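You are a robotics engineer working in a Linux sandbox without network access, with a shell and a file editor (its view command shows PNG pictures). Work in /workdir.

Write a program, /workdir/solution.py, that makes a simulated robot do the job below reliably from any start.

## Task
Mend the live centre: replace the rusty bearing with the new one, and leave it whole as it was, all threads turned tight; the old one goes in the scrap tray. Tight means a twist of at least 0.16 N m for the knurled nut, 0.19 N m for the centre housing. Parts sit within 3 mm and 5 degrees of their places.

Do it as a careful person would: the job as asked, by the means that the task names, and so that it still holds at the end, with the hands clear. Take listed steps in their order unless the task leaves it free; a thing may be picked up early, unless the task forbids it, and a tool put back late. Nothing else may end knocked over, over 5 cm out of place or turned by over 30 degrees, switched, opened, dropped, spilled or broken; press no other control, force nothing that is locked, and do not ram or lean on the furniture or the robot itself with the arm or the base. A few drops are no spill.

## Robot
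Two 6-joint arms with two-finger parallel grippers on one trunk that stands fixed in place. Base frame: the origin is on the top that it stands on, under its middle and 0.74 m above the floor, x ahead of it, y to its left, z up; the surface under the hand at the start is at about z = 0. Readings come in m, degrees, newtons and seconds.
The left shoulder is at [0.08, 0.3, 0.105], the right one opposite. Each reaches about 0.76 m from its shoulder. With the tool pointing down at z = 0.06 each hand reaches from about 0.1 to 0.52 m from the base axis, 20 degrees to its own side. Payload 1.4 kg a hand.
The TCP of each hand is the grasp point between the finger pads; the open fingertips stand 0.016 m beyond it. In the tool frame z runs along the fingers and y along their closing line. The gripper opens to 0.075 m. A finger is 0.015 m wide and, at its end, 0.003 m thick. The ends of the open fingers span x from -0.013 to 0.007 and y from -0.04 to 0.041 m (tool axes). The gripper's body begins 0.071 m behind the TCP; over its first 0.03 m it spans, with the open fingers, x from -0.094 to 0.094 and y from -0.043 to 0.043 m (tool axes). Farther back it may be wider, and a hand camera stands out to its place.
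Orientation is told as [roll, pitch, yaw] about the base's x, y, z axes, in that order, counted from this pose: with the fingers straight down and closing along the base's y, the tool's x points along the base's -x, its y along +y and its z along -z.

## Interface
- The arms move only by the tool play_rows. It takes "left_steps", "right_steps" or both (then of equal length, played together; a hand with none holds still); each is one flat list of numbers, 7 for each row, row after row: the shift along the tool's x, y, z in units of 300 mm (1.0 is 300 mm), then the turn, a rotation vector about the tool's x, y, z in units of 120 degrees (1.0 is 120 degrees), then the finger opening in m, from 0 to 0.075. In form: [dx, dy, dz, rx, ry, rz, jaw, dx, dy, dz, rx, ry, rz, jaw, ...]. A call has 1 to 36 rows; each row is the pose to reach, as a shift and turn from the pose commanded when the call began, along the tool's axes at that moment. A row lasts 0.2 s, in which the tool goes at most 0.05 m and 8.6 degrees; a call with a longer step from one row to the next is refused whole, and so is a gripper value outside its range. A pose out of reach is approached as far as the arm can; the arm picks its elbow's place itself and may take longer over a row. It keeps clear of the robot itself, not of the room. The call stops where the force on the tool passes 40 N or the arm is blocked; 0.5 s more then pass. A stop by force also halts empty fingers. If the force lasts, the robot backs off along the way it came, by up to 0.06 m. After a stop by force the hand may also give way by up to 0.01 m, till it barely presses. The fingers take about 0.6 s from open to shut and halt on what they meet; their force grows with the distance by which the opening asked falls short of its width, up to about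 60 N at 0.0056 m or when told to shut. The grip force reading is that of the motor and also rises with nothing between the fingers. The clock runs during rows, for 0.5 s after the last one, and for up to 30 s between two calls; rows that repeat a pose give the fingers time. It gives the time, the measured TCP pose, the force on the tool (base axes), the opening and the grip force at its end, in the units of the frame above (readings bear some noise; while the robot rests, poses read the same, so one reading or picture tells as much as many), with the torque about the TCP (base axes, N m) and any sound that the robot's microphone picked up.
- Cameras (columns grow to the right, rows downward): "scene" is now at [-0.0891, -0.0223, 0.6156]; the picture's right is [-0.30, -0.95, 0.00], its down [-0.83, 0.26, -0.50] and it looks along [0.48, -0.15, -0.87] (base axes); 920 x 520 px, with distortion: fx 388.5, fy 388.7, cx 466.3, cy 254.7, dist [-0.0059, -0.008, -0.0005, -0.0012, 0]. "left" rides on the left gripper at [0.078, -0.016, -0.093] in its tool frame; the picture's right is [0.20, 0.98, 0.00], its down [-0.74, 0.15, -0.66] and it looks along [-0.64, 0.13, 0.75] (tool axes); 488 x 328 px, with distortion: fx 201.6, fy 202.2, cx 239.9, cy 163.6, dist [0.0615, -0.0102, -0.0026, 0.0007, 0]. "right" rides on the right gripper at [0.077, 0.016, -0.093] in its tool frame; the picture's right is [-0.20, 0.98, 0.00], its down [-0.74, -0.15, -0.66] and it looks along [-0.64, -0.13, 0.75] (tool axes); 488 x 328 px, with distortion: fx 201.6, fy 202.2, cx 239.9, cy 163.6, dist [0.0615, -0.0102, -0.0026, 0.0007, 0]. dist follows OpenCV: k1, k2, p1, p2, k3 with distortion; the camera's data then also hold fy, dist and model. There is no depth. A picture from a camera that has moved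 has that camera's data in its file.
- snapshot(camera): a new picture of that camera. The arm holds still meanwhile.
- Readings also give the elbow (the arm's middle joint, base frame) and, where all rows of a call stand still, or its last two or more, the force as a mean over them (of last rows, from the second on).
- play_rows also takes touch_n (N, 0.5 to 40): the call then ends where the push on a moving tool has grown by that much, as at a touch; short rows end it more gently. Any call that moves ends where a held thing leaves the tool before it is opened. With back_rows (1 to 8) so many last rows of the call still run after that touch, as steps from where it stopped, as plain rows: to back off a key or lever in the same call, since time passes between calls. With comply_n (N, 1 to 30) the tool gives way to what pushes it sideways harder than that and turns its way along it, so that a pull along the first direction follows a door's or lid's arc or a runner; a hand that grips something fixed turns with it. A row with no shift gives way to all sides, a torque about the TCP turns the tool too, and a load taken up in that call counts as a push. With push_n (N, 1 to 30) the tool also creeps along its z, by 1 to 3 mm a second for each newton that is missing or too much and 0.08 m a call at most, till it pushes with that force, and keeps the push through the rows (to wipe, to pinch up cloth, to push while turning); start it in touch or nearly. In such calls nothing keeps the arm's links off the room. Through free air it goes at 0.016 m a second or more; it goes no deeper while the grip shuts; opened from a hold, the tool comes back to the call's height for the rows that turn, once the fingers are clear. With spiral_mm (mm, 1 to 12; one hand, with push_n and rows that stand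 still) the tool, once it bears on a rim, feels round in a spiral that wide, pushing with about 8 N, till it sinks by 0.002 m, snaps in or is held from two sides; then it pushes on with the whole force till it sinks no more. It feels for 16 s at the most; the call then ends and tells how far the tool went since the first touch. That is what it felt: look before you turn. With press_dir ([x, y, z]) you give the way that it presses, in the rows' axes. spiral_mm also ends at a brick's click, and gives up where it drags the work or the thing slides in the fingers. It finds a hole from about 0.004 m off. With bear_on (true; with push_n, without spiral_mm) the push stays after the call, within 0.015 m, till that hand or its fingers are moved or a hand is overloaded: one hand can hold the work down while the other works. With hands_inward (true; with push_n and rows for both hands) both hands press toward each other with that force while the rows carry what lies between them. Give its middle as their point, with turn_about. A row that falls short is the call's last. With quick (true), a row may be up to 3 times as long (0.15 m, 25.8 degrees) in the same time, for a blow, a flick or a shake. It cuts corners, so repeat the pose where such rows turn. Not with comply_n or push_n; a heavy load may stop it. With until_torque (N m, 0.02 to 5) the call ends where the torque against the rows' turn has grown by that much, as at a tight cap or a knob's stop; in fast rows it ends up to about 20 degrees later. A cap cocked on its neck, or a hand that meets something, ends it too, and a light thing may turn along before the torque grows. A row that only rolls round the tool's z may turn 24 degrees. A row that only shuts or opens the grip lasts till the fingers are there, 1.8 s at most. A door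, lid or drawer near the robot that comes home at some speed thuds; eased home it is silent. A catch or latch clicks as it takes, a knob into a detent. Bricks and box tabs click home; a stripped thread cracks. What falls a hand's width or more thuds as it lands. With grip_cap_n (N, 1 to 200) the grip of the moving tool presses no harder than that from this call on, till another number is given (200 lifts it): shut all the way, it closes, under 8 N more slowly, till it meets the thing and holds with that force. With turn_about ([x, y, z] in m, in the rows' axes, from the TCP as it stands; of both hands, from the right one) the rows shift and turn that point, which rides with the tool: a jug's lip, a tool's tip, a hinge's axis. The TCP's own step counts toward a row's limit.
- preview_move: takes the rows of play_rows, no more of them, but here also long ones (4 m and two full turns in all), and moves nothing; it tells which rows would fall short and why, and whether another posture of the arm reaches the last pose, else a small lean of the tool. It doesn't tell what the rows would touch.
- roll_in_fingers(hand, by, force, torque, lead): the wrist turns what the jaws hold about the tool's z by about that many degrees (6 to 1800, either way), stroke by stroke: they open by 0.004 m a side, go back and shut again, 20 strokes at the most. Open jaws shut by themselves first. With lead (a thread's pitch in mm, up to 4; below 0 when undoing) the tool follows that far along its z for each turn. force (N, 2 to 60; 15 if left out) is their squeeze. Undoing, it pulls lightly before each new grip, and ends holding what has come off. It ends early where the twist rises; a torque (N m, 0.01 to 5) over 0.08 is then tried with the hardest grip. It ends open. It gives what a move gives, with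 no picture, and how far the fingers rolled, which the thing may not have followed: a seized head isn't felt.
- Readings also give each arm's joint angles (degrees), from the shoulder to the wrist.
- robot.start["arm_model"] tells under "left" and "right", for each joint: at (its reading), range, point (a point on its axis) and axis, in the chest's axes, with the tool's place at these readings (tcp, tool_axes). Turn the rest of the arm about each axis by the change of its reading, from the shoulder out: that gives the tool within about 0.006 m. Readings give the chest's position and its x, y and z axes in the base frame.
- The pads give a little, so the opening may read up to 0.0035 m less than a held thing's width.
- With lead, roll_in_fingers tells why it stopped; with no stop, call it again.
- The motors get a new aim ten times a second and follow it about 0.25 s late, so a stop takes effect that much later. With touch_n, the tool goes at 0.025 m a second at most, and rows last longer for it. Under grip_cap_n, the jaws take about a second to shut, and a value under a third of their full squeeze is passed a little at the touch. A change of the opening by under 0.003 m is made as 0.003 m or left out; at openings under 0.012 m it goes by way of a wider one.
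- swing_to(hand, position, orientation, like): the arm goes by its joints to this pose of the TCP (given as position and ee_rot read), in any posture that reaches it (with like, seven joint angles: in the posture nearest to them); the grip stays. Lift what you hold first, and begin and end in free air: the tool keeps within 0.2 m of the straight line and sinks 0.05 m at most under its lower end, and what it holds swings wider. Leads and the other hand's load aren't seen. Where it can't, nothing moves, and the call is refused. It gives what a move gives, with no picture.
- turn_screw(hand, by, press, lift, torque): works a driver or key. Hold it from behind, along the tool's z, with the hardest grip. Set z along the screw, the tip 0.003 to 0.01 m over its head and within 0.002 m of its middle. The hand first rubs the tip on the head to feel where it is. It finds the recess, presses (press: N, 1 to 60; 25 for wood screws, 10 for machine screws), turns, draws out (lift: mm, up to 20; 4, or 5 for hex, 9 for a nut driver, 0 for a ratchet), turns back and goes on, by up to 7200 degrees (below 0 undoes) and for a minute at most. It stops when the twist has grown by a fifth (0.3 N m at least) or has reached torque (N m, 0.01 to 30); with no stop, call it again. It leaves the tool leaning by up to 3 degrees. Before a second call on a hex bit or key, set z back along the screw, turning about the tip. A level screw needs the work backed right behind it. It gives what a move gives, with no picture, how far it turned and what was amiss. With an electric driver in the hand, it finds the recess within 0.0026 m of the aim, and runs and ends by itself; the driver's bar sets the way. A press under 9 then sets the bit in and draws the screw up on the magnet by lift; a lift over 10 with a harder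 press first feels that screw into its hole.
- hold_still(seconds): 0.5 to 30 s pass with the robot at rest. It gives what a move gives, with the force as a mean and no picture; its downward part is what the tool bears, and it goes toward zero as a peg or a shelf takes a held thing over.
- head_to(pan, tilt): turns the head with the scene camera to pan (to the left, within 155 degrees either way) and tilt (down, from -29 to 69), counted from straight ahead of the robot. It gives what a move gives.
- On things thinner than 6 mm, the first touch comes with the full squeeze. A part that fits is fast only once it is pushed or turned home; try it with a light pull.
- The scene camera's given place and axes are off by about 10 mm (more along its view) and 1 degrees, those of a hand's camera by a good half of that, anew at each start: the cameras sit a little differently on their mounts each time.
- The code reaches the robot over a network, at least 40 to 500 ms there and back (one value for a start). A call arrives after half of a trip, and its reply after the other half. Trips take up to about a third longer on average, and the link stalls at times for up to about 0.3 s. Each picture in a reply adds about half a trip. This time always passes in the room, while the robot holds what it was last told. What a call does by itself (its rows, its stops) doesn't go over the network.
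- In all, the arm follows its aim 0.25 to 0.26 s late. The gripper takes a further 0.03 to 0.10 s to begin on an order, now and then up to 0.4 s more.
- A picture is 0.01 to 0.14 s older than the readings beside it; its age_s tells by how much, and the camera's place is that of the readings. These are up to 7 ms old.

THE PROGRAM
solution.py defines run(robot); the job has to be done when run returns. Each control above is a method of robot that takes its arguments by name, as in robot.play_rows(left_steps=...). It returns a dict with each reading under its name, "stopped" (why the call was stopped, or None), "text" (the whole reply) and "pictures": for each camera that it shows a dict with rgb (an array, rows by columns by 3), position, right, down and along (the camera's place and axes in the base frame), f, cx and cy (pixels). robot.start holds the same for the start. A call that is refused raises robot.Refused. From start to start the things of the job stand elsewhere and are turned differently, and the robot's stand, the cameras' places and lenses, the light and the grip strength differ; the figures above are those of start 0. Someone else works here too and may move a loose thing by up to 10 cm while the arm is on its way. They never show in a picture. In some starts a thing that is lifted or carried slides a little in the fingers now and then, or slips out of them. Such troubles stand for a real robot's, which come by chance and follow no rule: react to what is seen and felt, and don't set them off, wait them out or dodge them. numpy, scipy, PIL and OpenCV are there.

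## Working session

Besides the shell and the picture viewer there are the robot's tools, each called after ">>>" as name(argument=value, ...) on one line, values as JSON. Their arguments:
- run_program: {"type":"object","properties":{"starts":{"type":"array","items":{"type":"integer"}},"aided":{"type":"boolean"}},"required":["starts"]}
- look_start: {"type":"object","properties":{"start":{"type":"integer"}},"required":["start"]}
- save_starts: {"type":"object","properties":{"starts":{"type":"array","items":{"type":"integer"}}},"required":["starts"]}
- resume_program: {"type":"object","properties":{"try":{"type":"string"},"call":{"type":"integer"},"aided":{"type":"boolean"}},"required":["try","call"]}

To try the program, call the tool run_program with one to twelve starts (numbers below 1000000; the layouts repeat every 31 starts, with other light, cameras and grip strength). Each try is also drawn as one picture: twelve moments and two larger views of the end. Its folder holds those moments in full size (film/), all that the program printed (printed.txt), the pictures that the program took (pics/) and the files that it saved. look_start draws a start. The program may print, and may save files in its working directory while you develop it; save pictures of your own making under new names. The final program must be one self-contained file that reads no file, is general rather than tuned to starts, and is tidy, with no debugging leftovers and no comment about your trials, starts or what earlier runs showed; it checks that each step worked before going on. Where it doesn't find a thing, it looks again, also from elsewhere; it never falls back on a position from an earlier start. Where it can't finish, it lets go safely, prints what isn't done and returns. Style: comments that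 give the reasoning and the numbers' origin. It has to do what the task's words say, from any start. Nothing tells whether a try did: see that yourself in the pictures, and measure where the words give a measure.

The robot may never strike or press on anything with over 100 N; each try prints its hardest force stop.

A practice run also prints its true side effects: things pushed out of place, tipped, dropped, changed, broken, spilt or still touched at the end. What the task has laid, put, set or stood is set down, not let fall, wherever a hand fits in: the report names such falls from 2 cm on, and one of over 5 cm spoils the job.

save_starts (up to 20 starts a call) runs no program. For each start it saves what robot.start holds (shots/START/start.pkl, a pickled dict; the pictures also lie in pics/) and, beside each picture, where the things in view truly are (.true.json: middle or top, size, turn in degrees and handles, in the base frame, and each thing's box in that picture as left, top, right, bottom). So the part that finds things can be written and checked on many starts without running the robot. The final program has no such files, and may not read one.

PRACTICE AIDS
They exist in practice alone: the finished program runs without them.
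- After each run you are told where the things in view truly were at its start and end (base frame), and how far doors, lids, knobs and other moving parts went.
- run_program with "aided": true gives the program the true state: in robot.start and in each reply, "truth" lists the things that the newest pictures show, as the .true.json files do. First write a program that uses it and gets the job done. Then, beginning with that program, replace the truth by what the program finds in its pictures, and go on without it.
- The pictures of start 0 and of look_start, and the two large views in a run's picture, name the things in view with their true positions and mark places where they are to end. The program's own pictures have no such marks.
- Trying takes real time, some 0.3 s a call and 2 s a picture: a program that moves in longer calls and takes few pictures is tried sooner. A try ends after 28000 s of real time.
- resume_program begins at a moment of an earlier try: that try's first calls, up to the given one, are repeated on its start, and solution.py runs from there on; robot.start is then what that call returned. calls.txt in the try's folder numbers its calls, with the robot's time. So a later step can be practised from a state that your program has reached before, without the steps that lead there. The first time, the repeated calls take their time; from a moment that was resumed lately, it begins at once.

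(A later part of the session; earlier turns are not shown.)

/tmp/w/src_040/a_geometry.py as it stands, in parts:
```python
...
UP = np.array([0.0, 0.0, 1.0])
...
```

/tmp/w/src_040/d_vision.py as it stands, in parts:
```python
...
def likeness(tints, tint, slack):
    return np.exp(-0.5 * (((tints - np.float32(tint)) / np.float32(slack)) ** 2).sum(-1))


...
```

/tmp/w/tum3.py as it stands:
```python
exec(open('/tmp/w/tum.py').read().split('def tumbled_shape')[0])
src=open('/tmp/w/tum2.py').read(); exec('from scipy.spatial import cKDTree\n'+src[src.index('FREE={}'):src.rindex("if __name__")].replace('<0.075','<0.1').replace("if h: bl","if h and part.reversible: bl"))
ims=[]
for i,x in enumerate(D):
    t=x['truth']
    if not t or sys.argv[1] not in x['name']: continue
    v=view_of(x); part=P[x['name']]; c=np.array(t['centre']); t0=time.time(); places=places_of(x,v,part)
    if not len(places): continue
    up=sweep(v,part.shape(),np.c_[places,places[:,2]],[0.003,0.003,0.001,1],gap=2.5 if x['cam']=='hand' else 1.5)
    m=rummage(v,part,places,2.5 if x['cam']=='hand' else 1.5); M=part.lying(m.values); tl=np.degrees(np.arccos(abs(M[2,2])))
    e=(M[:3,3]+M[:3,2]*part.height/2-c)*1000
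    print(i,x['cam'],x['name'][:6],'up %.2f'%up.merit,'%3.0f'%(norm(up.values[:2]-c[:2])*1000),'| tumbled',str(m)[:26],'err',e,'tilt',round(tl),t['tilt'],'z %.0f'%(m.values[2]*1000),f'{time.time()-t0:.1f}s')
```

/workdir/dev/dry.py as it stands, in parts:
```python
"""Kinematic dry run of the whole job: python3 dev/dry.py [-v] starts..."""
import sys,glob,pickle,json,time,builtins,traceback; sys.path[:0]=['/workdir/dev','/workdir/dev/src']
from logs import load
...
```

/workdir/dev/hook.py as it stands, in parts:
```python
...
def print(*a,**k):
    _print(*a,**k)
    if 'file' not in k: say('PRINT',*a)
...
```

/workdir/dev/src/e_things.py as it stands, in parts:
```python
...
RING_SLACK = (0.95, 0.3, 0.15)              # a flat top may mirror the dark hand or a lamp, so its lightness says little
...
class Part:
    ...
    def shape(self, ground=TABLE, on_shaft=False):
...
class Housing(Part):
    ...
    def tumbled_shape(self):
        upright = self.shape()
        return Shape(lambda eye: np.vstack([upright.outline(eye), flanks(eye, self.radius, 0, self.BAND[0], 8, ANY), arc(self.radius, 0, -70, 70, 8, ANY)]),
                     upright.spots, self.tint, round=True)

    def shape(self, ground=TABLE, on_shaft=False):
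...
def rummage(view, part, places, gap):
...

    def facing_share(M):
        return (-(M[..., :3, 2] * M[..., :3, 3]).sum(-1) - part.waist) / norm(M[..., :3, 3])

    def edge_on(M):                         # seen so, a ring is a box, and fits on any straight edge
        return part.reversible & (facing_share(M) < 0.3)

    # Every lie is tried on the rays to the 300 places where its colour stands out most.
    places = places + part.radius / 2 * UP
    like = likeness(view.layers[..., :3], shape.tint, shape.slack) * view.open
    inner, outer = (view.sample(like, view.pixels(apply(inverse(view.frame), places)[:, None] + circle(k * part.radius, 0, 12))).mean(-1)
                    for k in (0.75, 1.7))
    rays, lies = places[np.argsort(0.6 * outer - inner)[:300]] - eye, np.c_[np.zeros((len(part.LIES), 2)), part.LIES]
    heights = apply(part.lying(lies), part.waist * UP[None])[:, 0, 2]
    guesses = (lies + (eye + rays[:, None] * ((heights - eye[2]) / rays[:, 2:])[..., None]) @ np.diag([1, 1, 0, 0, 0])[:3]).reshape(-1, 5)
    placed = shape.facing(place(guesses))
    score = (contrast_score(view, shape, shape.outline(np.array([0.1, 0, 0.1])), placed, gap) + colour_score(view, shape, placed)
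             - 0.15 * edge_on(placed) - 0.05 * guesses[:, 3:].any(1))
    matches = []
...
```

View /tmp/a.png

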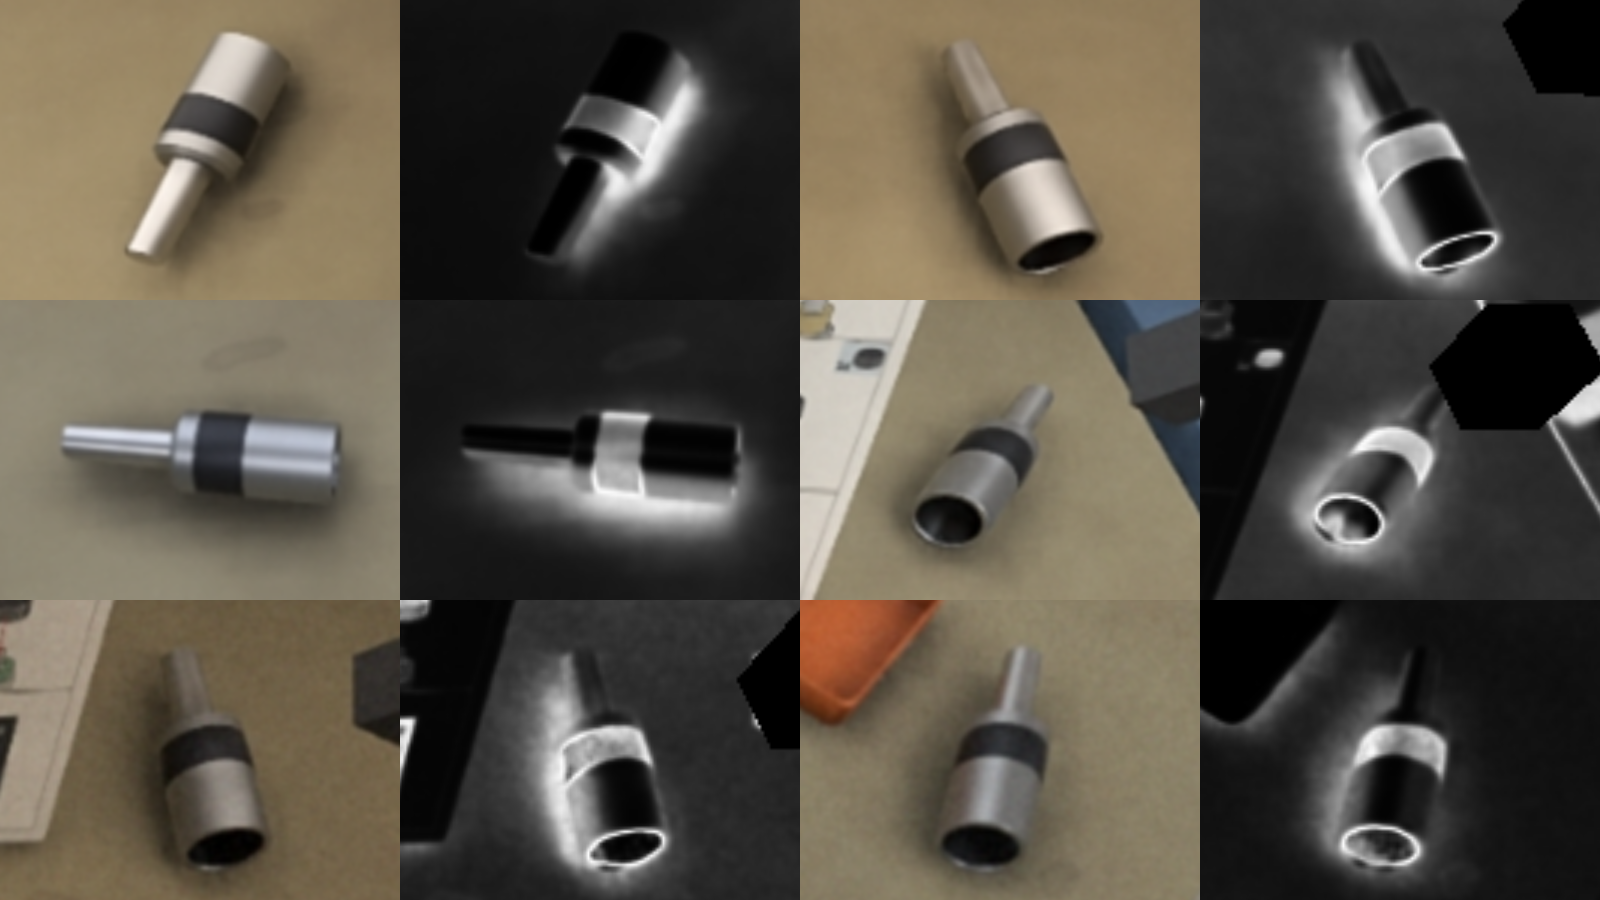

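```bash
cd /workdir; python3 - <<'EOF'
import sys; sys.path.insert(0,'/workdir/dev'); from ed import *
sub('e_things.py','''    places = places + part.radius / 2 * UP
    like = likeness(view.layers[..., :3], shape.tint, shape.slack) * view.open
''','''    places = places[::1 if part.reversible else 5] + part.radius / 2 * UP
    like = likeness(view.layers[..., :3], shape.tint, shape.slack) * view.open * (1 - view.layers[..., 3])
''')
sub('e_things.py','''                     upright.spots, self.tint, round=True)''','''                     upright.spots, self.tint, RING_SLACK, round=True)''')
EOF
python3 /tmp/w/tum3.py housing | grep head; for n in nut seal red distance thrust brass rusty new; do python3 /tmp/w/tum3.py $n; done > /tmp/w/tum3_new.txt; awk '{print}' /tmp/w/tum3_new.txt | head -150
```

```text
0 head centre up 0.51 514 | tumbled [0.85: o0.85 c0.70 t0.72]  err [ 0.9  -0.47  0.5 ] tilt 89 90 z -1 1.1s
25 head centre up 0.96   0 | tumbled [0.55: o0.55 c0.44 t0.89]  err [  9.39 -10.81 -41.2 ] tilt 79 0 z -1 1.1s
46 head centre up 0.25 147 | tumbled [0.83: o0.83 c0.66 t0.77]  err [ 3.88 -5.88 -2.38] tilt 89 90 z -3 1.1s
73 head centre up 0.28 341 | tumbled [0.74: o0.74 c0.68 t0.76]  err [ 1.68 -0.91 -3.51] tilt 90 90 z -3 1.1s
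97 head centre up 0.86   2 | tumbled [0.48: o0.48 c0.41 t0.87]  err [  6.21  -5.81 -56.27] tilt 87 0 z -5 1.0s
121 head centre up 0.29 140 | tumbled [0.83: o0.83 c0.59 t0.87]  err [-1.82  3.28 -4.53] tilt 90 90 z -4 1.1s
148 head centre up 0.33 234 | tumbled [0.83: o0.83 c0.62 t0.80]  err [ 2.37 -2.8  -2.44] tilt 89 90 z -3 1.1s
172 head centre up 0.36 184 | tumbled [0.68: o0.68 c0.61 t0.79]  err [ 1.41 -4.14 -2.56] tilt 89 90 z -3 1.1s
3 head knurle up 0.94   3 | tumbled [1.00: o1.00 c0.99 t0.96]  err [-0.96 -0.52  0.52] tilt 37 34 z -0 1.0s
4 hand knurle up 0.42   2 | tumbled [0.86: o0.86 c0.91 t0.77]  err [-2.48 -0.66 -0.42] tilt 35 34 z -1 0.4s
5 hand knurle up 0.70   3 | tumbled [0.83: o0.83 c0.98 t0.96]  err [ 0.44  1.51 -1.57] tilt 35 34 z -2 0.4s
28 head knurle up 0.64   6 | tumbled [0.83: o0.83 c0.76 t0.97]  err [-3.62  4.22 10.42] tilt 2 0 z 20 1.0s
29 hand knurle up 0.45   4 | tumbled [0.79: o0.79 c0.75 t0.96]  err [ 3.15 -2.6  -4.42] tilt 17 0 z 1 0.4s
30 hand knurle up 0.59   4 | tumbled [0.86: o0.86 c0.77 t0.99]  err [ 1.81 -2.94 -2.58] tilt 16 0 z 4 0.4s
49 head knurle up 0.42 365 | tumbled [1.00: o1.00 c1.00 t0.76]  err [ 2.9  -5.21 -3.46] tilt 5 180 z -1 0.9s
50 hand knurle up 0.00 110 | tumbled [0.83: o0.83 c0.99 t0.97]  err [ 2.08 -7.67 -0.88] tilt 4 180 z 2 0.4s
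51 hand knurle up 0.39 226 | tumbled [0.98: o0.98 c1.00 t0.95]  err [ 4.4  -5.14 -0.21] tilt 4 180 z 3 0.4s
76 head knurle up 0.94   1 | tumbled [1.00: o1.00 c0.97 t0.96]  err [ 0.55 -0.81 -0.41] tilt 5 0 z -2 0.8s
77 hand knurle up 0.91   6 | tumbled [0.95: o0.95 c0.95 t0.99]  err [ 3.36 -4.81  2.41] tilt 3 0 z 2 0.4s
78 hand knurle up 0.88   5 | tumbled [0.98: o0.98 c0.99 t0.95]  err [ 2.02 -2.65  4.1 ] tilt 9 0 z 2 0.4s
100 head knurle up 0.94   0 | tumbled [1.00: o1.00 c0.97 t0.94]  err [-0.31 -0.29  1.4 ] tilt 6 0 z -0 0.9s
101 hand knurle up 0.91   0 | tumbled [0.95: o0.95 c0.98 t0.96]  err [-0.94 -0.6   2.17] tilt 8 0 z 0 0.5s
102 hand knurle up 0.88   1 | tumbled [0.95: o0.95 c0.98 t0.94]  err [-0.26 -0.66  2.64] tilt 9 0 z 0 0.4s
124 head knurle up 0.70   1 | tumbled [0.98: o0.98 c1.00 t0.83]  err [-0.42 -0.87  0.46] tilt 38 36 z -0 0.9s
125 hand knurle up 0.45   3 | tumbled [0.79: o0.79 c1.00 t0.73]  err [-3.51 -0.52  0.18] tilt 36 36 z -0 0.4s
126 hand knurle up 0.70   5 | tumbled [0.86: o0.86 c1.00 t0.95]  err [-3.19  0.2   1.12] tilt 39 36 z 0 0.4s
151 head knurle up 0.94   1 | tumbled [0.98: o0.98 c0.99 t0.96]  err [-0.23 -0.03  1.26] tilt 8 0 z -1 0.9s
152 hand knurle up 0.88   1 | tumbled [0.95: o0.95 c0.98 t0.95]  err [-1.21 -1.55  1.66] tilt 6 0 z 0 0.4s
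153 hand knurle up 0.91   2 | tumbled [0.93: o0.93 c0.98 t0.97]  err [-1.52 -2.07  2.18] tilt 7 0 z 0 0.4s
175 head knurle up 0.42  52 | tumbled [0.55: o0.55 c0.63 t0.93]  err [ 52.64 -14.96   0.35] tilt 61 41 z -1 0.8s
176 hand knurle up 0.52   5 | tumbled [0.86: o0.86 c0.89 t0.92]  err [-2.13 -2.7  -0.09] tilt 44 41 z -1 0.4s
177 hand knurle up 0.61   4 | tumbled [0.86: o0.86 c0.91 t0.92]  err [-0.55 -2.84 -0.04] tilt 46 41 z -1 0.4s
6 head green  up 0.85   4 | tumbled [1.00: o1.00 c0.93 t0.82]  err [-1.32 -0.26  0.81] tilt 31 34 z 1 0.9s
7 hand green  up 1.00   4 | tumbled [0.93: o0.93 c0.98 t0.79]  err [0.7  1.81 3.4 ] tilt 7 0 z 2 0.4s
8 hand green  up 0.97   4 | tumbled [0.90: o0.90 c1.00 t0.82]  err [1.02 2.96 2.04] tilt 5 0 z 1 0.4s
31 head green  up 0.62  23 | tumbled [0.93: o0.93 c0.97 t0.69]  err [ 10.66 -16.38 -20.85] tilt 3 0 z 4 0.9s
32 hand green  up 0.30  17 | tumbled [0.95: o0.95 c1.00 t0.99]  err [ 3.96 -3.76 -0.84] tilt 7 0 z 23 0.4s
33 hand green  up 0.33  18 | tumbled [0.95: o0.95 c1.00 t0.99]  err [ 4.04 -0.84 -1.15] tilt 5 0 z 23 0.4s
52 head green  up 0.39   8 | tumbled [0.95: o0.95 c0.89 t0.88]  err [ 4.86 -2.27 -8.63] tilt 66 67 z 1 0.9s
53 hand green  up 0.22  23 | tumbled [0.42: o0.50 c0.78 t0.21]  err [-19.48  12.18 -16.32] tilt 29 67 z -3 0.4s
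54 hand green  up 0.00  23 | tumbled [0.15: o0.29 c0.61 t0.08]  err [-25.03   1.87 -17.06] tilt 31 67 z -4 0.4s
103 head green  up 0.97   1 | tumbled [1.00: o1.00 c0.81 t0.69]  err [-1.66 -0.78  3.64] tilt 6 0 z 2 0.9s
104 hand green  up 0.97   1 | tumbled [0.90: o0.90 c1.00 t0.98]  err [-1.11 -0.45  0.  ] tilt 2 0 z -1 0.4s
105 hand green  up 0.97   1 | tumbled [0.95: o0.95 c1.00 t0.97]  err [-1.08  0.26 -0.65] tilt 3 0 z -1 0.4s
127 head green  up 0.98   1 | tumbled [1.00: o1.00 c0.87 t0.62]  err [-2.88 -0.34  4.37] tilt 6 0 z 3 0.9s
128 hand green  up 1.00   2 | tumbled [0.98: o0.98 c1.00 t0.95]  err [-1.32  0.11  0.15] tilt 4 0 z -1 0.4s
129 hand green  up 0.97   2 | tumbled [1.00: o1.00 c1.00 t0.99]  err [-1.84 -0.36  2.3 ] tilt 7 0 z 1 0.4s
178 head green  up 0.39   9 | tumbled [0.76: o0.76 c0.93 t0.87]  err [ 1.93 -0.74 -4.1 ] tilt 33 21 z -0 0.9s
179 hand green  up 0.61   7 | tumbled [0.98: o0.98 c1.00 t0.95]  err [ 2.19 -2.7  -2.37] tilt 20 21 z 4 0.4s
180 hand green  up 0.55   8 | tumbled [0.93: o0.93 c1.00 t0.92]  err [ 2.4  -2.66 -2.49] tilt 20 21 z 4 0.4s
9 head red be up 0.32 224 | tumbled [0.38: o0.41 c0.43 t0.19]  err [-112.81 -131.27   21.69] tilt 7 0 z 20 1.0s
10 hand red be up 1.00   3 | tumbled [0.78: o0.78 c0.69 t0.87]  err [-4.07 -0.45 -2.09] tilt 6 0 z -3 0.5s
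11 hand red be up 1.00   2 | tumbled [0.94: o0.94 c0.77 t0.89]  err [-1.72 -0.52 -3.67] tilt 0 0 z -3 0.5s
34 head red be up 0.84   1 | tumbled [0.85: o0.93 c0.56 t0.43]  err [0.36 0.1  1.36] tilt 8 0 z -0 1.0s
35 hand red be up 1.00   3 | tumbled [1.00: o1.00 c0.89 t0.97]  err [-2.21 -2.52  0.28] tilt 3 0 z 0 0.5s
36 hand red be up 1.00   4 | tumbled [1.00: o1.00 c0.96 t0.99]  err [-1.21 -3.13  0.01] tilt 6 0 z -1 0.5s
55 head red be up 0.27 187 | tumbled [0.39: o0.43 c0.48 t0.20]  err [ 56.49 215.31  12.12] tilt 87 0 z 1 1.0s
56 hand red be up 1.00   7 | tumbled [0.91: o0.91 c0.75 t0.89]  err [ 3.44 -6.62 -0.82] tilt 2 0 z -1 0.5s
57 hand red be up 1.00   9 | tumbled [0.98: o0.98 c0.73 t0.83]  err [ 5.88 -7.67 -2.44] tilt 0 0 z -2 0.5s
79 head red be up 0.37  10 | tumbled [0.63: o0.63 c0.51 t0.37]  err [ 1.61 -2.84 -3.45] tilt 27 31 z -3 1.0s
80 hand red be up 0.30  13 | tumbled [0.83: o0.83 c0.79 t0.82]  err [ 4.04 -5.47 -0.13] tilt 32 31 z -0 0.5s
81 hand red be up 0.43   7 | tumbled [0.91: o0.91 c0.88 t0.87]  err [ 4.18 -2.88 -0.15] tilt 32 31 z -0 0.5s
106 head red be up 0.36   1 | tumbled [0.36: o0.87 c0.57 t0.18]  err [ 0.5  -0.09  3.02] tilt 17 0 z -1 1.0s
107 hand red be up 1.00   2 | tumbled [0.87: o0.87 c0.66 t0.92]  err [-2.57 -1.    3.14] tilt 3 0 z 3 0.5s
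108 hand red be up 1.00   2 | tumbled [0.87: o0.87 c0.77 t0.92]  err [ 1.01 -1.55 -3.39] tilt 11 0 z -6 0.5s
130 head red be up 0.69   6 | tumbled [0.67: o0.67 c0.60 t0.37]  err [-2.69  6.36 10.28] tilt 54 0 z -0 0.9s
131 hand red be up 1.00   7 | tumbled [0.80: o0.80 c0.78 t0.91]  err [-1.85 -8.86 -1.05] tilt 18 0 z -5 0.5s
132 hand red be up 1.00   6 | tumbled [0.89: o0.89 c0.70 t0.82]  err [ 1.17 -5.89  2.58] tilt 5 0 z 2 0.5s
154 head red be up 0.65   2 | tumbled [0.94: o0.94 c0.68 t0.58]  err [ 2.3  -0.42 -2.71] tilt 19 24 z -1 1.0s
155 hand red be up 0.32   2 | tumbled [0.93: o0.93 c0.79 t0.84]  err [ 0.18 -0.53 -2.82] tilt 23 24 z -2 0.5s
156 hand red be up 0.30   5 | tumbled [0.83: o0.83 c0.75 t0.86]  err [-1.53 -0.26 -3.76] tilt 25 24 z -4 0.5s
181 head red be up 0.27  67 | tumbled [0.69: o0.69 c0.58 t0.53]  err [ 3.62 -2.81  0.15] tilt 16 0 z 0 0.9s
182 hand red be up 0.26  62 | tumbled [0.91: o0.91 c0.98 t0.87]  err [ 3.03 -5.97 -3.33] tilt 25 0 z -5 0.5s
183 hand red be up 0.16  50 | tumbled [0.89: o0.89 c1.00 t0.74]  err [ 4.65 -0.46 -2.16] tilt 19 0 z -3 0.5s
12 head distan up 0.94   0 | tumbled [0.90: o0.90 c0.87 t0.89]  err [ 0.1  -0.    0.48] tilt 13 0 z -2 1.0s
13 hand distan up 1.00   2 | tumbled [0.95: o0.95 c0.96 t0.99]  err [-1.13 -1.11  0.56] tilt 1 0 z 0 0.4s
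14 hand distan up 0.94   1 | tumbled [0.95: o0.95 c0.97 t0.99]  err [-0.85 -0.83  0.59] tilt 3 0 z -0 0.4s
37 head distan up 0.36 558 | tumbled [0.69: o0.69 c0.71 t0.94]  err [-333.72  910.37    9.64] tilt 64 0 z 1 1.0s
38 hand distan up 0.97   7 | tumbled [0.98: o0.98 c0.95 t0.99]  err [ 4.66 -5.23  2.36] tilt 4 0 z 2 0.4s
39 hand distan up 0.94   7 | tumbled [1.00: o1.00 c0.97 t0.98]  err [ 5.5  -4.35  0.76] tilt 2 0 z 0 0.4s
58 head distan up 0.94   2 | tumbled [0.98: o0.98 c0.94 t0.89]  err [-9.07  8.34 19.09] tilt 10 0 z 17 1.0s
59 hand distan up 1.00   5 | tumbled [0.98: o0.98 c0.96 t0.99]  err [ 3.64 -3.21  1.26] tilt 2 0 z 1 0.4s
60 hand distan up 1.00   4 | tumbled [0.98: o0.98 c0.93 t0.98]  err [ 3.45 -1.69  1.4 ] tilt 13 0 z -1 0.4s
82 head distan up 0.39 309 | tumbled [0.92: o0.92 c0.89 t0.90]  err [-1.04  1.81  4.43] tilt 2 0 z 4 0.9s
83 hand distan up 1.00  14 | tumbled [0.96: o0.96 c0.96 t0.94]  err [  9.38 -10.7   -0.38] tilt 3 0 z -1 0.4s
84 hand distan up 1.00  10 | tumbled [0.95: o0.95 c0.95 t0.97]  err [ 6.91 -6.95 -1.63] tilt 3 0 z -2 0.4s
109 head distan up 0.45 417 | tumbled [0.62: o0.62 c0.75 t0.82]  err [-313.8   750.01    3.85] tilt 60 0 z -1 1.0s
110 hand distan up 0.33 151 | tumbled [0.95: o0.95 c1.00 t0.61]  err [ 0.9  -7.6  -1.18] tilt 3 0 z 2 0.4s
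111 hand distan up 0.01 126 | tumbled [0.98: o0.98 c1.00 t0.68]  err [ 2.59 -4.99  0.38] tilt 9 0 z 3 0.4s
133 head distan up 1.00   6 | tumbled [0.90: o0.90 c0.98 t0.84]  err [-5.71 14.81  9.16] tilt 8 0 z 8 0.9s
134 hand distan up 1.00   9 | tumbled [0.98: o0.98 c0.95 t0.99]  err [ 1.13 -8.16  3.37] tilt 4 0 z 3 0.4s
135 hand distan up 0.91   7 | tumbled [1.00: o1.00 c0.96 t0.97]  err [ 2.3  -6.22  1.73] tilt 6 0 z 0 0.4s
157 head distan up 0.36 101 | tumbled [0.60: o0.60 c0.74 t0.84]  err [-332.55  484.05    5.19] tilt 41 180 z -2 1.0s
158 hand distan up 0.97   1 | tumbled [0.93: o0.93 c0.89 t0.94]  err [ 0.26 -1.    1.84] tilt 1 180 z 2 0.4s
159 hand distan up 0.97   1 | tumbled [0.98: o0.98 c0.90 t0.98]  err [-0.72 -1.13  2.08] tilt 8 180 z 0 0.4s
184 head distan up 0.69   1 | tumbled [0.69: o0.69 c0.73 t0.90]  err [-2.49 -0.06 -3.67] tilt 53 0 z -2 0.9s
185 hand distan up 0.36   6 | tumbled [0.62: o0.62 c0.82 t0.84]  err [ -5.66   3.12 -12.43] tilt 23 0 z -7 0.4s
186 hand distan up 0.52   7 | tumbled [0.81: o0.81 c0.81 t0.96]  err [-7.01  3.58 -9.48] tilt 27 0 z -5 0.4s
15 head thrust up 0.81   0 | tumbled [0.83: o0.83 c0.83 t0.73]  err [ 2.41 -1.83 -4.6 ] tilt 8 180 z -7 1.1s
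61 head thrust up 1.00   2 | tumbled [0.74: o0.74 c0.92 t0.76]  err [1.95 0.54 2.15] tilt 22 0 z -3 1.0s
62 hand thrust up 0.86   1 | tumbled [0.88: o0.88 c0.68 t0.86]  err [ 0.21 -1.3  -1.33] tilt 12 0 z -5 0.5s
63 hand thrust up 0.86   2 | tumbled [0.93: o0.93 c0.68 t1.00]  err [-1.97  0.41  0.23] tilt 2 0 z -0 0.5s
85 head thrust up 0.89   0 | tumbled [0.67: o0.67 c0.95 t0.75]  err [-0.43  0.16  4.84] tilt 29 0 z -2 1.2s
86 hand thrust up 0.89   1 | tumbled [0.76: o0.76 c0.74 t0.84]  err [ 2.76 -0.36  0.79] tilt 24 0 z -5 0.5s
87 hand thrust up 0.95   2 | tumbled [0.93: o0.93 c0.76 t0.99]  err [-0.92  3.14 -2.29] tilt 21 0 z -8 0.5s
136 head thrust up 0.76   1 | tumbled [1.00: o1.00 c1.00 t0.82]  err [-0.   -1.52 -0.85] tilt 20 19 z -1 1.0s
137 hand thrust up 0.32   4 | tumbled [0.88: o0.88 c0.94 t0.94]  err [-1.37  1.6  -1.91] tilt 18 19 z -1 0.5s
138 hand thrust up 0.41   4 | tumbled [0.90: o0.90 c0.95 t0.92]  err [-1.62  0.16 -1.14] tilt 18 19 z -1 0.4s
160 head thrust up 0.49 444 | tumbled [0.51: o0.51 c0.87 t0.97]  err [ 24.88 293.39  -0.83] tilt 67 60 z 2 1.0s
161 hand thrust up 0.00 204 | tumbled [0.38: o0.38 c0.29 t0.87]  err [-228.45   61.43   -3.59] tilt 69 60 z -1 0.4s
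162 hand thrust up 0.05 163 | tumbled [0.67: o0.67 c0.77 t0.53]  err [-2.24 -3.48 -2.73] tilt 85 60 z 1 0.4s
187 head thrust up 0.81   3 | tumbled [0.81: o0.81 c0.83 t0.75]  err [ 5.5  -1.52 -4.32] tilt 0 0 z -4 0.9s
188 hand thrust up 0.92   4 | tumbled [0.71: o0.71 c0.61 t0.97]  err [ 2.99 -3.5  -0.83] tilt 17 0 z -5 0.4s
189 hand thrust up 0.84   2 | tumbled [0.88: o0.88 c0.70 t0.87]  err [ 3.56  1.16 -2.67] tilt 4 0 z -4 0.4s
16 head brass  up 0.11 322 | tumbled [0.11: o0.43 c0.67 t0.06]  err [  10.28 -311.22  -10.09] tilt 4 0 z -1 1.0s
17 hand brass  up 0.55   7 | tumbled [0.93: o0.93 c1.00 t0.93]  err [ 5.53  2.42 -5.53] tilt 26 0 z -0 0.4s
18 hand brass  up 0.01 121 | tumbled [0.00: o0.55 c0.98 t0.00]  err [-60.87  97.53  -5.74] tilt 45 0 z -3 0.4s
64 head brass  up 0.73   1 | tumbled [0.93: o0.93 c0.98 t0.57]  err [-0.05 -0.4   1.65] tilt 2 180 z 1 1.0s
65 hand brass  up 0.97   3 | tumbled [1.00: o1.00 c1.00 t0.84]  err [ 1.88 -2.55  1.13] tilt 3 180 z 0 0.5s
66 hand brass  up 0.94   4 | tumbled [0.95: o0.95 c0.97 t0.85]  err [ 2.89 -5.05 -1.2 ] tilt 17 180 z -5 0.4s
88 head brass  up 0.39   6 | tumbled [0.68: o0.68 c0.92 t0.82]  err [0.14 1.89 1.1 ] tilt 86 90 z 1 1.1s
89 hand brass  up 0.30   7 | tumbled [0.75: o0.75 c1.00 t0.85]  err [ 2.58 -3.04  0.05] tilt 89 90 z -0 0.5s
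90 hand brass  up 0.52   4 | tumbled [0.93: o0.93 c0.99 t0.90]  err [ 2.08  0.31 -0.66] tilt 90 90 z -1 0.4s
112 head brass  up 0.64   3 | tumbled [0.88: o0.88 c0.98 t0.76]  err [ 0.16 -0.18 -0.12] tilt 23 27 z 0 1.1s
113 hand brass  up 0.45   3 | tumbled [0.90: o0.90 c1.00 t0.57]  err [ 1.41 -1.73 -3.01] tilt 25 27 z -3 0.4s
114 hand brass  up 0.45   9 | tumbled [0.81: o0.81 c1.00 t0.57]  err [-2.9   1.53 -1.53] tilt 24 27 z -1 0.5s
139 head brass  up 0.85   3 | tumbled [0.90: o0.90 c0.97 t0.75]  err [ 0.15  1.14 -1.37] tilt 90 90 z -1 1.0s
140 hand brass  up 0.52   8 | tumbled [0.90: o0.90 c0.99 t0.81]  err [ 2.49 -5.21 -2.36] tilt 89 90 z -2 0.4s
141 hand brass  up 0.39   6 | tumbled [0.80: o0.80 c1.00 t0.80]  err [ 3.14 -1.81 -2.43] tilt 89 90 z -3 0.5s
163 head brass  up 0.14 186 | tumbled [0.43: o0.59 c0.82 t0.22]  err [ 41.35 125.38  -0.97] tilt 62 90 z -3 1.1s
164 hand brass  up 0.36   6 | tumbled [0.70: o0.70 c1.00 t0.86]  err [ 1.24 -5.41 -1.45] tilt 88 90 z -2 0.5s
165 hand brass  up 0.52   8 | tumbled [0.95: o0.95 c1.00 t0.87]  err [ 3.67 -5.01 -1.64] tilt 89 90 z -2 0.5s
190 head brass  up 0.58   4 | tumbled [0.78: o0.78 c0.93 t0.87]  err [ 1.2   1.74 -0.54] tilt 86 90 z -1 1.0s
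191 hand brass  up 0.24   8 | tumbled [0.63: o0.63 c1.00 t0.85]  err [ 4.23  0.88 -5.66] tilt 89 90 z -6 0.5s
192 hand brass  up 0.33   2 | tumbled [0.93: o0.93 c1.00 t0.93]  err [-1.22  1.14 -2.31] tilt 89 90 z -2 0.4s
19 head rusty  up 0.94   1 | tumbled [1.00: o1.00 c1.00 t0.75]  err [-7.5  -7.2   7.37] tilt 6 0 z 6 1.2s
20 hand rusty  up 1.00   4 | tumbled [0.98: o0.98 c1.00 t0.87]  err [-0.15  3.57 -2.  ] tilt 4 0 z -3 0.4s
21 hand rusty  up 0.94   6 | tumbled [1.00: o1.00 c1.00 t0.91]  err [-0.3   5.72 -1.18] tilt 3 0 z -2 0.5s
40 head rusty  up 0.85   4 | tumbled [0.93: o0.93 c0.94 t0.91]  err [ 3.01 -0.09 -7.41] tilt 14 0 z -1 1.2s
41 hand rusty  up 0.42  10 | tumbled [0.71: o0.71 c0.94 t0.88]  err [ 3.28  4.53 -7.1 ] tilt 9 0 z 1 0.4s
42 hand rusty  up 0.55   4 | tumbled [0.88: o0.88 c0.98 t0.89]  err [-0.24 -0.13 -1.14] tilt 4 0 z 8 0.5s
67 head rusty  up 0.94   0 | tumbled [0.95: o0.95 c0.95 t0.94]  err [ 0.94  0.25 -2.69] tilt 5 0 z -4 1.2s
68 hand rusty  up 0.97   2 | tumbled [1.00: o1.00 c1.00 t0.90]  err [-2.4  -1.26  1.93] tilt 4 0 z 1 0.5s
69 hand rusty  up 0.94   3 | tumbled [0.98: o0.98 c1.00 t0.89]  err [-3.02 -0.13  1.04] tilt 2 0 z 1 0.5s
91 head rusty  up 0.72   7 | tumbled [0.86: o0.86 c0.96 t0.92]  err [ 2.85 -3.4  -7.94] tilt 13 0 z -1 1.2s
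92 hand rusty  up 0.67   8 | tumbled [0.88: o0.88 c1.00 t0.90]  err [ 1.61 -1.46 -0.63] tilt 3 0 z 9 0.5s
93 hand rusty  up 0.21 253 | tumbled [0.50: o0.50 c0.57 t0.58]  err [ -32.42 -184.75   -0.88] tilt 37 0 z 0 0.5s
115 head rusty  up 0.03 895 | tumbled [0.90: o0.90 c0.82 t0.79]  err [  7.28  -7.96 -14.16] tilt 35 33 z -3 1.2s
116 hand rusty  up 0.02  99 | tumbled [0.67: o0.67 c0.87 t0.66]  err [ 2.21 -8.85 -7.37] tilt 8 33 z 11 0.5s
117 hand rusty  up 0.12  38 | tumbled [0.86: o0.86 c0.94 t0.87]  err [ 10.71  -4.97 -12.49] tilt 1 33 z 8 0.5s
142 head rusty  up 0.77   2 | tumbled [1.00: o1.00 c0.77 t0.97]  err [-5.56  0.84 13.4 ] tilt 4 18 z 18 1.2s
143 hand rusty  up 0.48   4 | tumbled [0.86: o0.86 c0.97 t0.89]  err [-1.7  -0.02  1.9 ] tilt 17 18 z 3 0.5s
144 hand rusty  up 0.52   3 | tumbled [0.90: o0.90 c0.98 t0.91]  err [-1.17  0.98 -1.11] tilt 15 18 z -0 0.5s
166 head rusty  up 0.91   1 | tumbled [0.95: o0.95 c0.94 t0.88]  err [-0.8   0.22  1.  ] tilt 9 0 z -1 1.2s
167 hand rusty  up 1.00   2 | tumbled [1.00: o1.00 c1.00 t0.88]  err [-2.02 -0.02  1.47] tilt 3 0 z 1 0.5s
168 hand rusty  up 0.97   1 | tumbled [1.00: o1.00 c1.00 t0.83]  err [-1.41  0.08  1.04] tilt 2 0 z 1 0.5s
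193 head rusty  up 0.94   0 | tumbled [1.00: o1.00 c0.93 t0.89]  err [-2.02  0.11  2.18] tilt 10 0 z -0 1.0s
194 hand rusty  up 0.94   2 | tumbled [0.95: o0.95 c0.98 t0.90]  err [ 1.44 -1.87  0.02] tilt 4 0 z -1 0.5s
```

```bash
cd /workdir; grep -h "  fingers" runs/03[0-9]_*/out.txt runs/040*/out.txt | sed 's/.*o\([01]\.[0-9]*\) .*/\1/' | sort | uniq -c | tr '\n' ' '; echo; grep -H "  fingers" runs/03[0-9]_*/out.txt runs/040*/out.txt | awk '{print $1,$3,$5,$8,$9,$10,$11,$12,$13}' | sort -k3 | head -12; python3 - <<'EOF'
import re,glob,numpy as np
V=[]
for f in glob.glob('/workdir/runs/03[0-9]_*/out.txt'):
    for l in open(f):
        if l.startswith('  fingers'): V.append(eval(l[l.rindex('['):]))
V=np.array(V); print(len(V),V.mean(0),V.std(0))
EOF
```

```text
      3 0.64       1 0.77       3 0.79       1 0.80       1 0.82       1 0.86       5 0.88       1 0.89       3 0.92       2 0.93       9 0.94       5 0.96      13 0.97      14 0.98      15 0.99      35 1.00 
runs/031_start35/out.txt: left o0.64 [0.0026, -0.0008, 0.0022, 0.0101, -0.0088, -0.0153]
runs/032_start35/out.txt: left o0.64 [0.0026, -0.0008, 0.0022, 0.0101, -0.0088, -0.0153]
runs/037_start35/out.txt: left o0.64 [0.0026, -0.0008, 0.0022, 0.0101, -0.0088, -0.0153]
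runs/032_start104/out.txt: right o0.77 [-0.0054, -0.0004, -0.0091, -0.0011, -0.0, 0.0077]
runs/030_start75/out.txt: right o0.79 [0.0014, 0.0021, -0.0052, -0.0014, -0.0008, 0.0009]
runs/031_start75/out.txt: right o0.79 [0.0014, 0.0021, -0.0052, -0.0014, -0.0008, 0.0009]
runs/032_start75/out.txt: right o0.79 [0.0014, 0.0021, -0.0052, -0.0014, -0.0008, 0.0009]
runs/030_start62/out.txt: right o0.80 [-0.0028, -0.0002, -0.0068, 0.0024, 0.0006, 0.001]
runs/040_start13/out.txt: right o0.82 [0.0021, 0.0038, 0.0055, -0.0035, 0.0006, -0.0054]
runs/030_start73/out.txt: right o0.86 [0.0016, -0.0056, -0.007, 0.0061, 0.0035, -0.0014]
runs/031_start42/out.txt: right o0.88 [0.002, -0.0061, 0.0008, -0.0042, 0.004, -0.0027]
runs/040_start12/out.txt: right o0.88 [0.0029, -0.0001, -0.0031, -0.0033, 0.004, 0.0034]
96 [ 1.64583333e-04 -2.79166667e-04  5.16666667e-04  4.73958333e-04
 -2.08333333e-06 -3.96875000e-04] [0.00305099 0.00377318 0.00649903 0.00462381 0.00297829 0.00616266]
```

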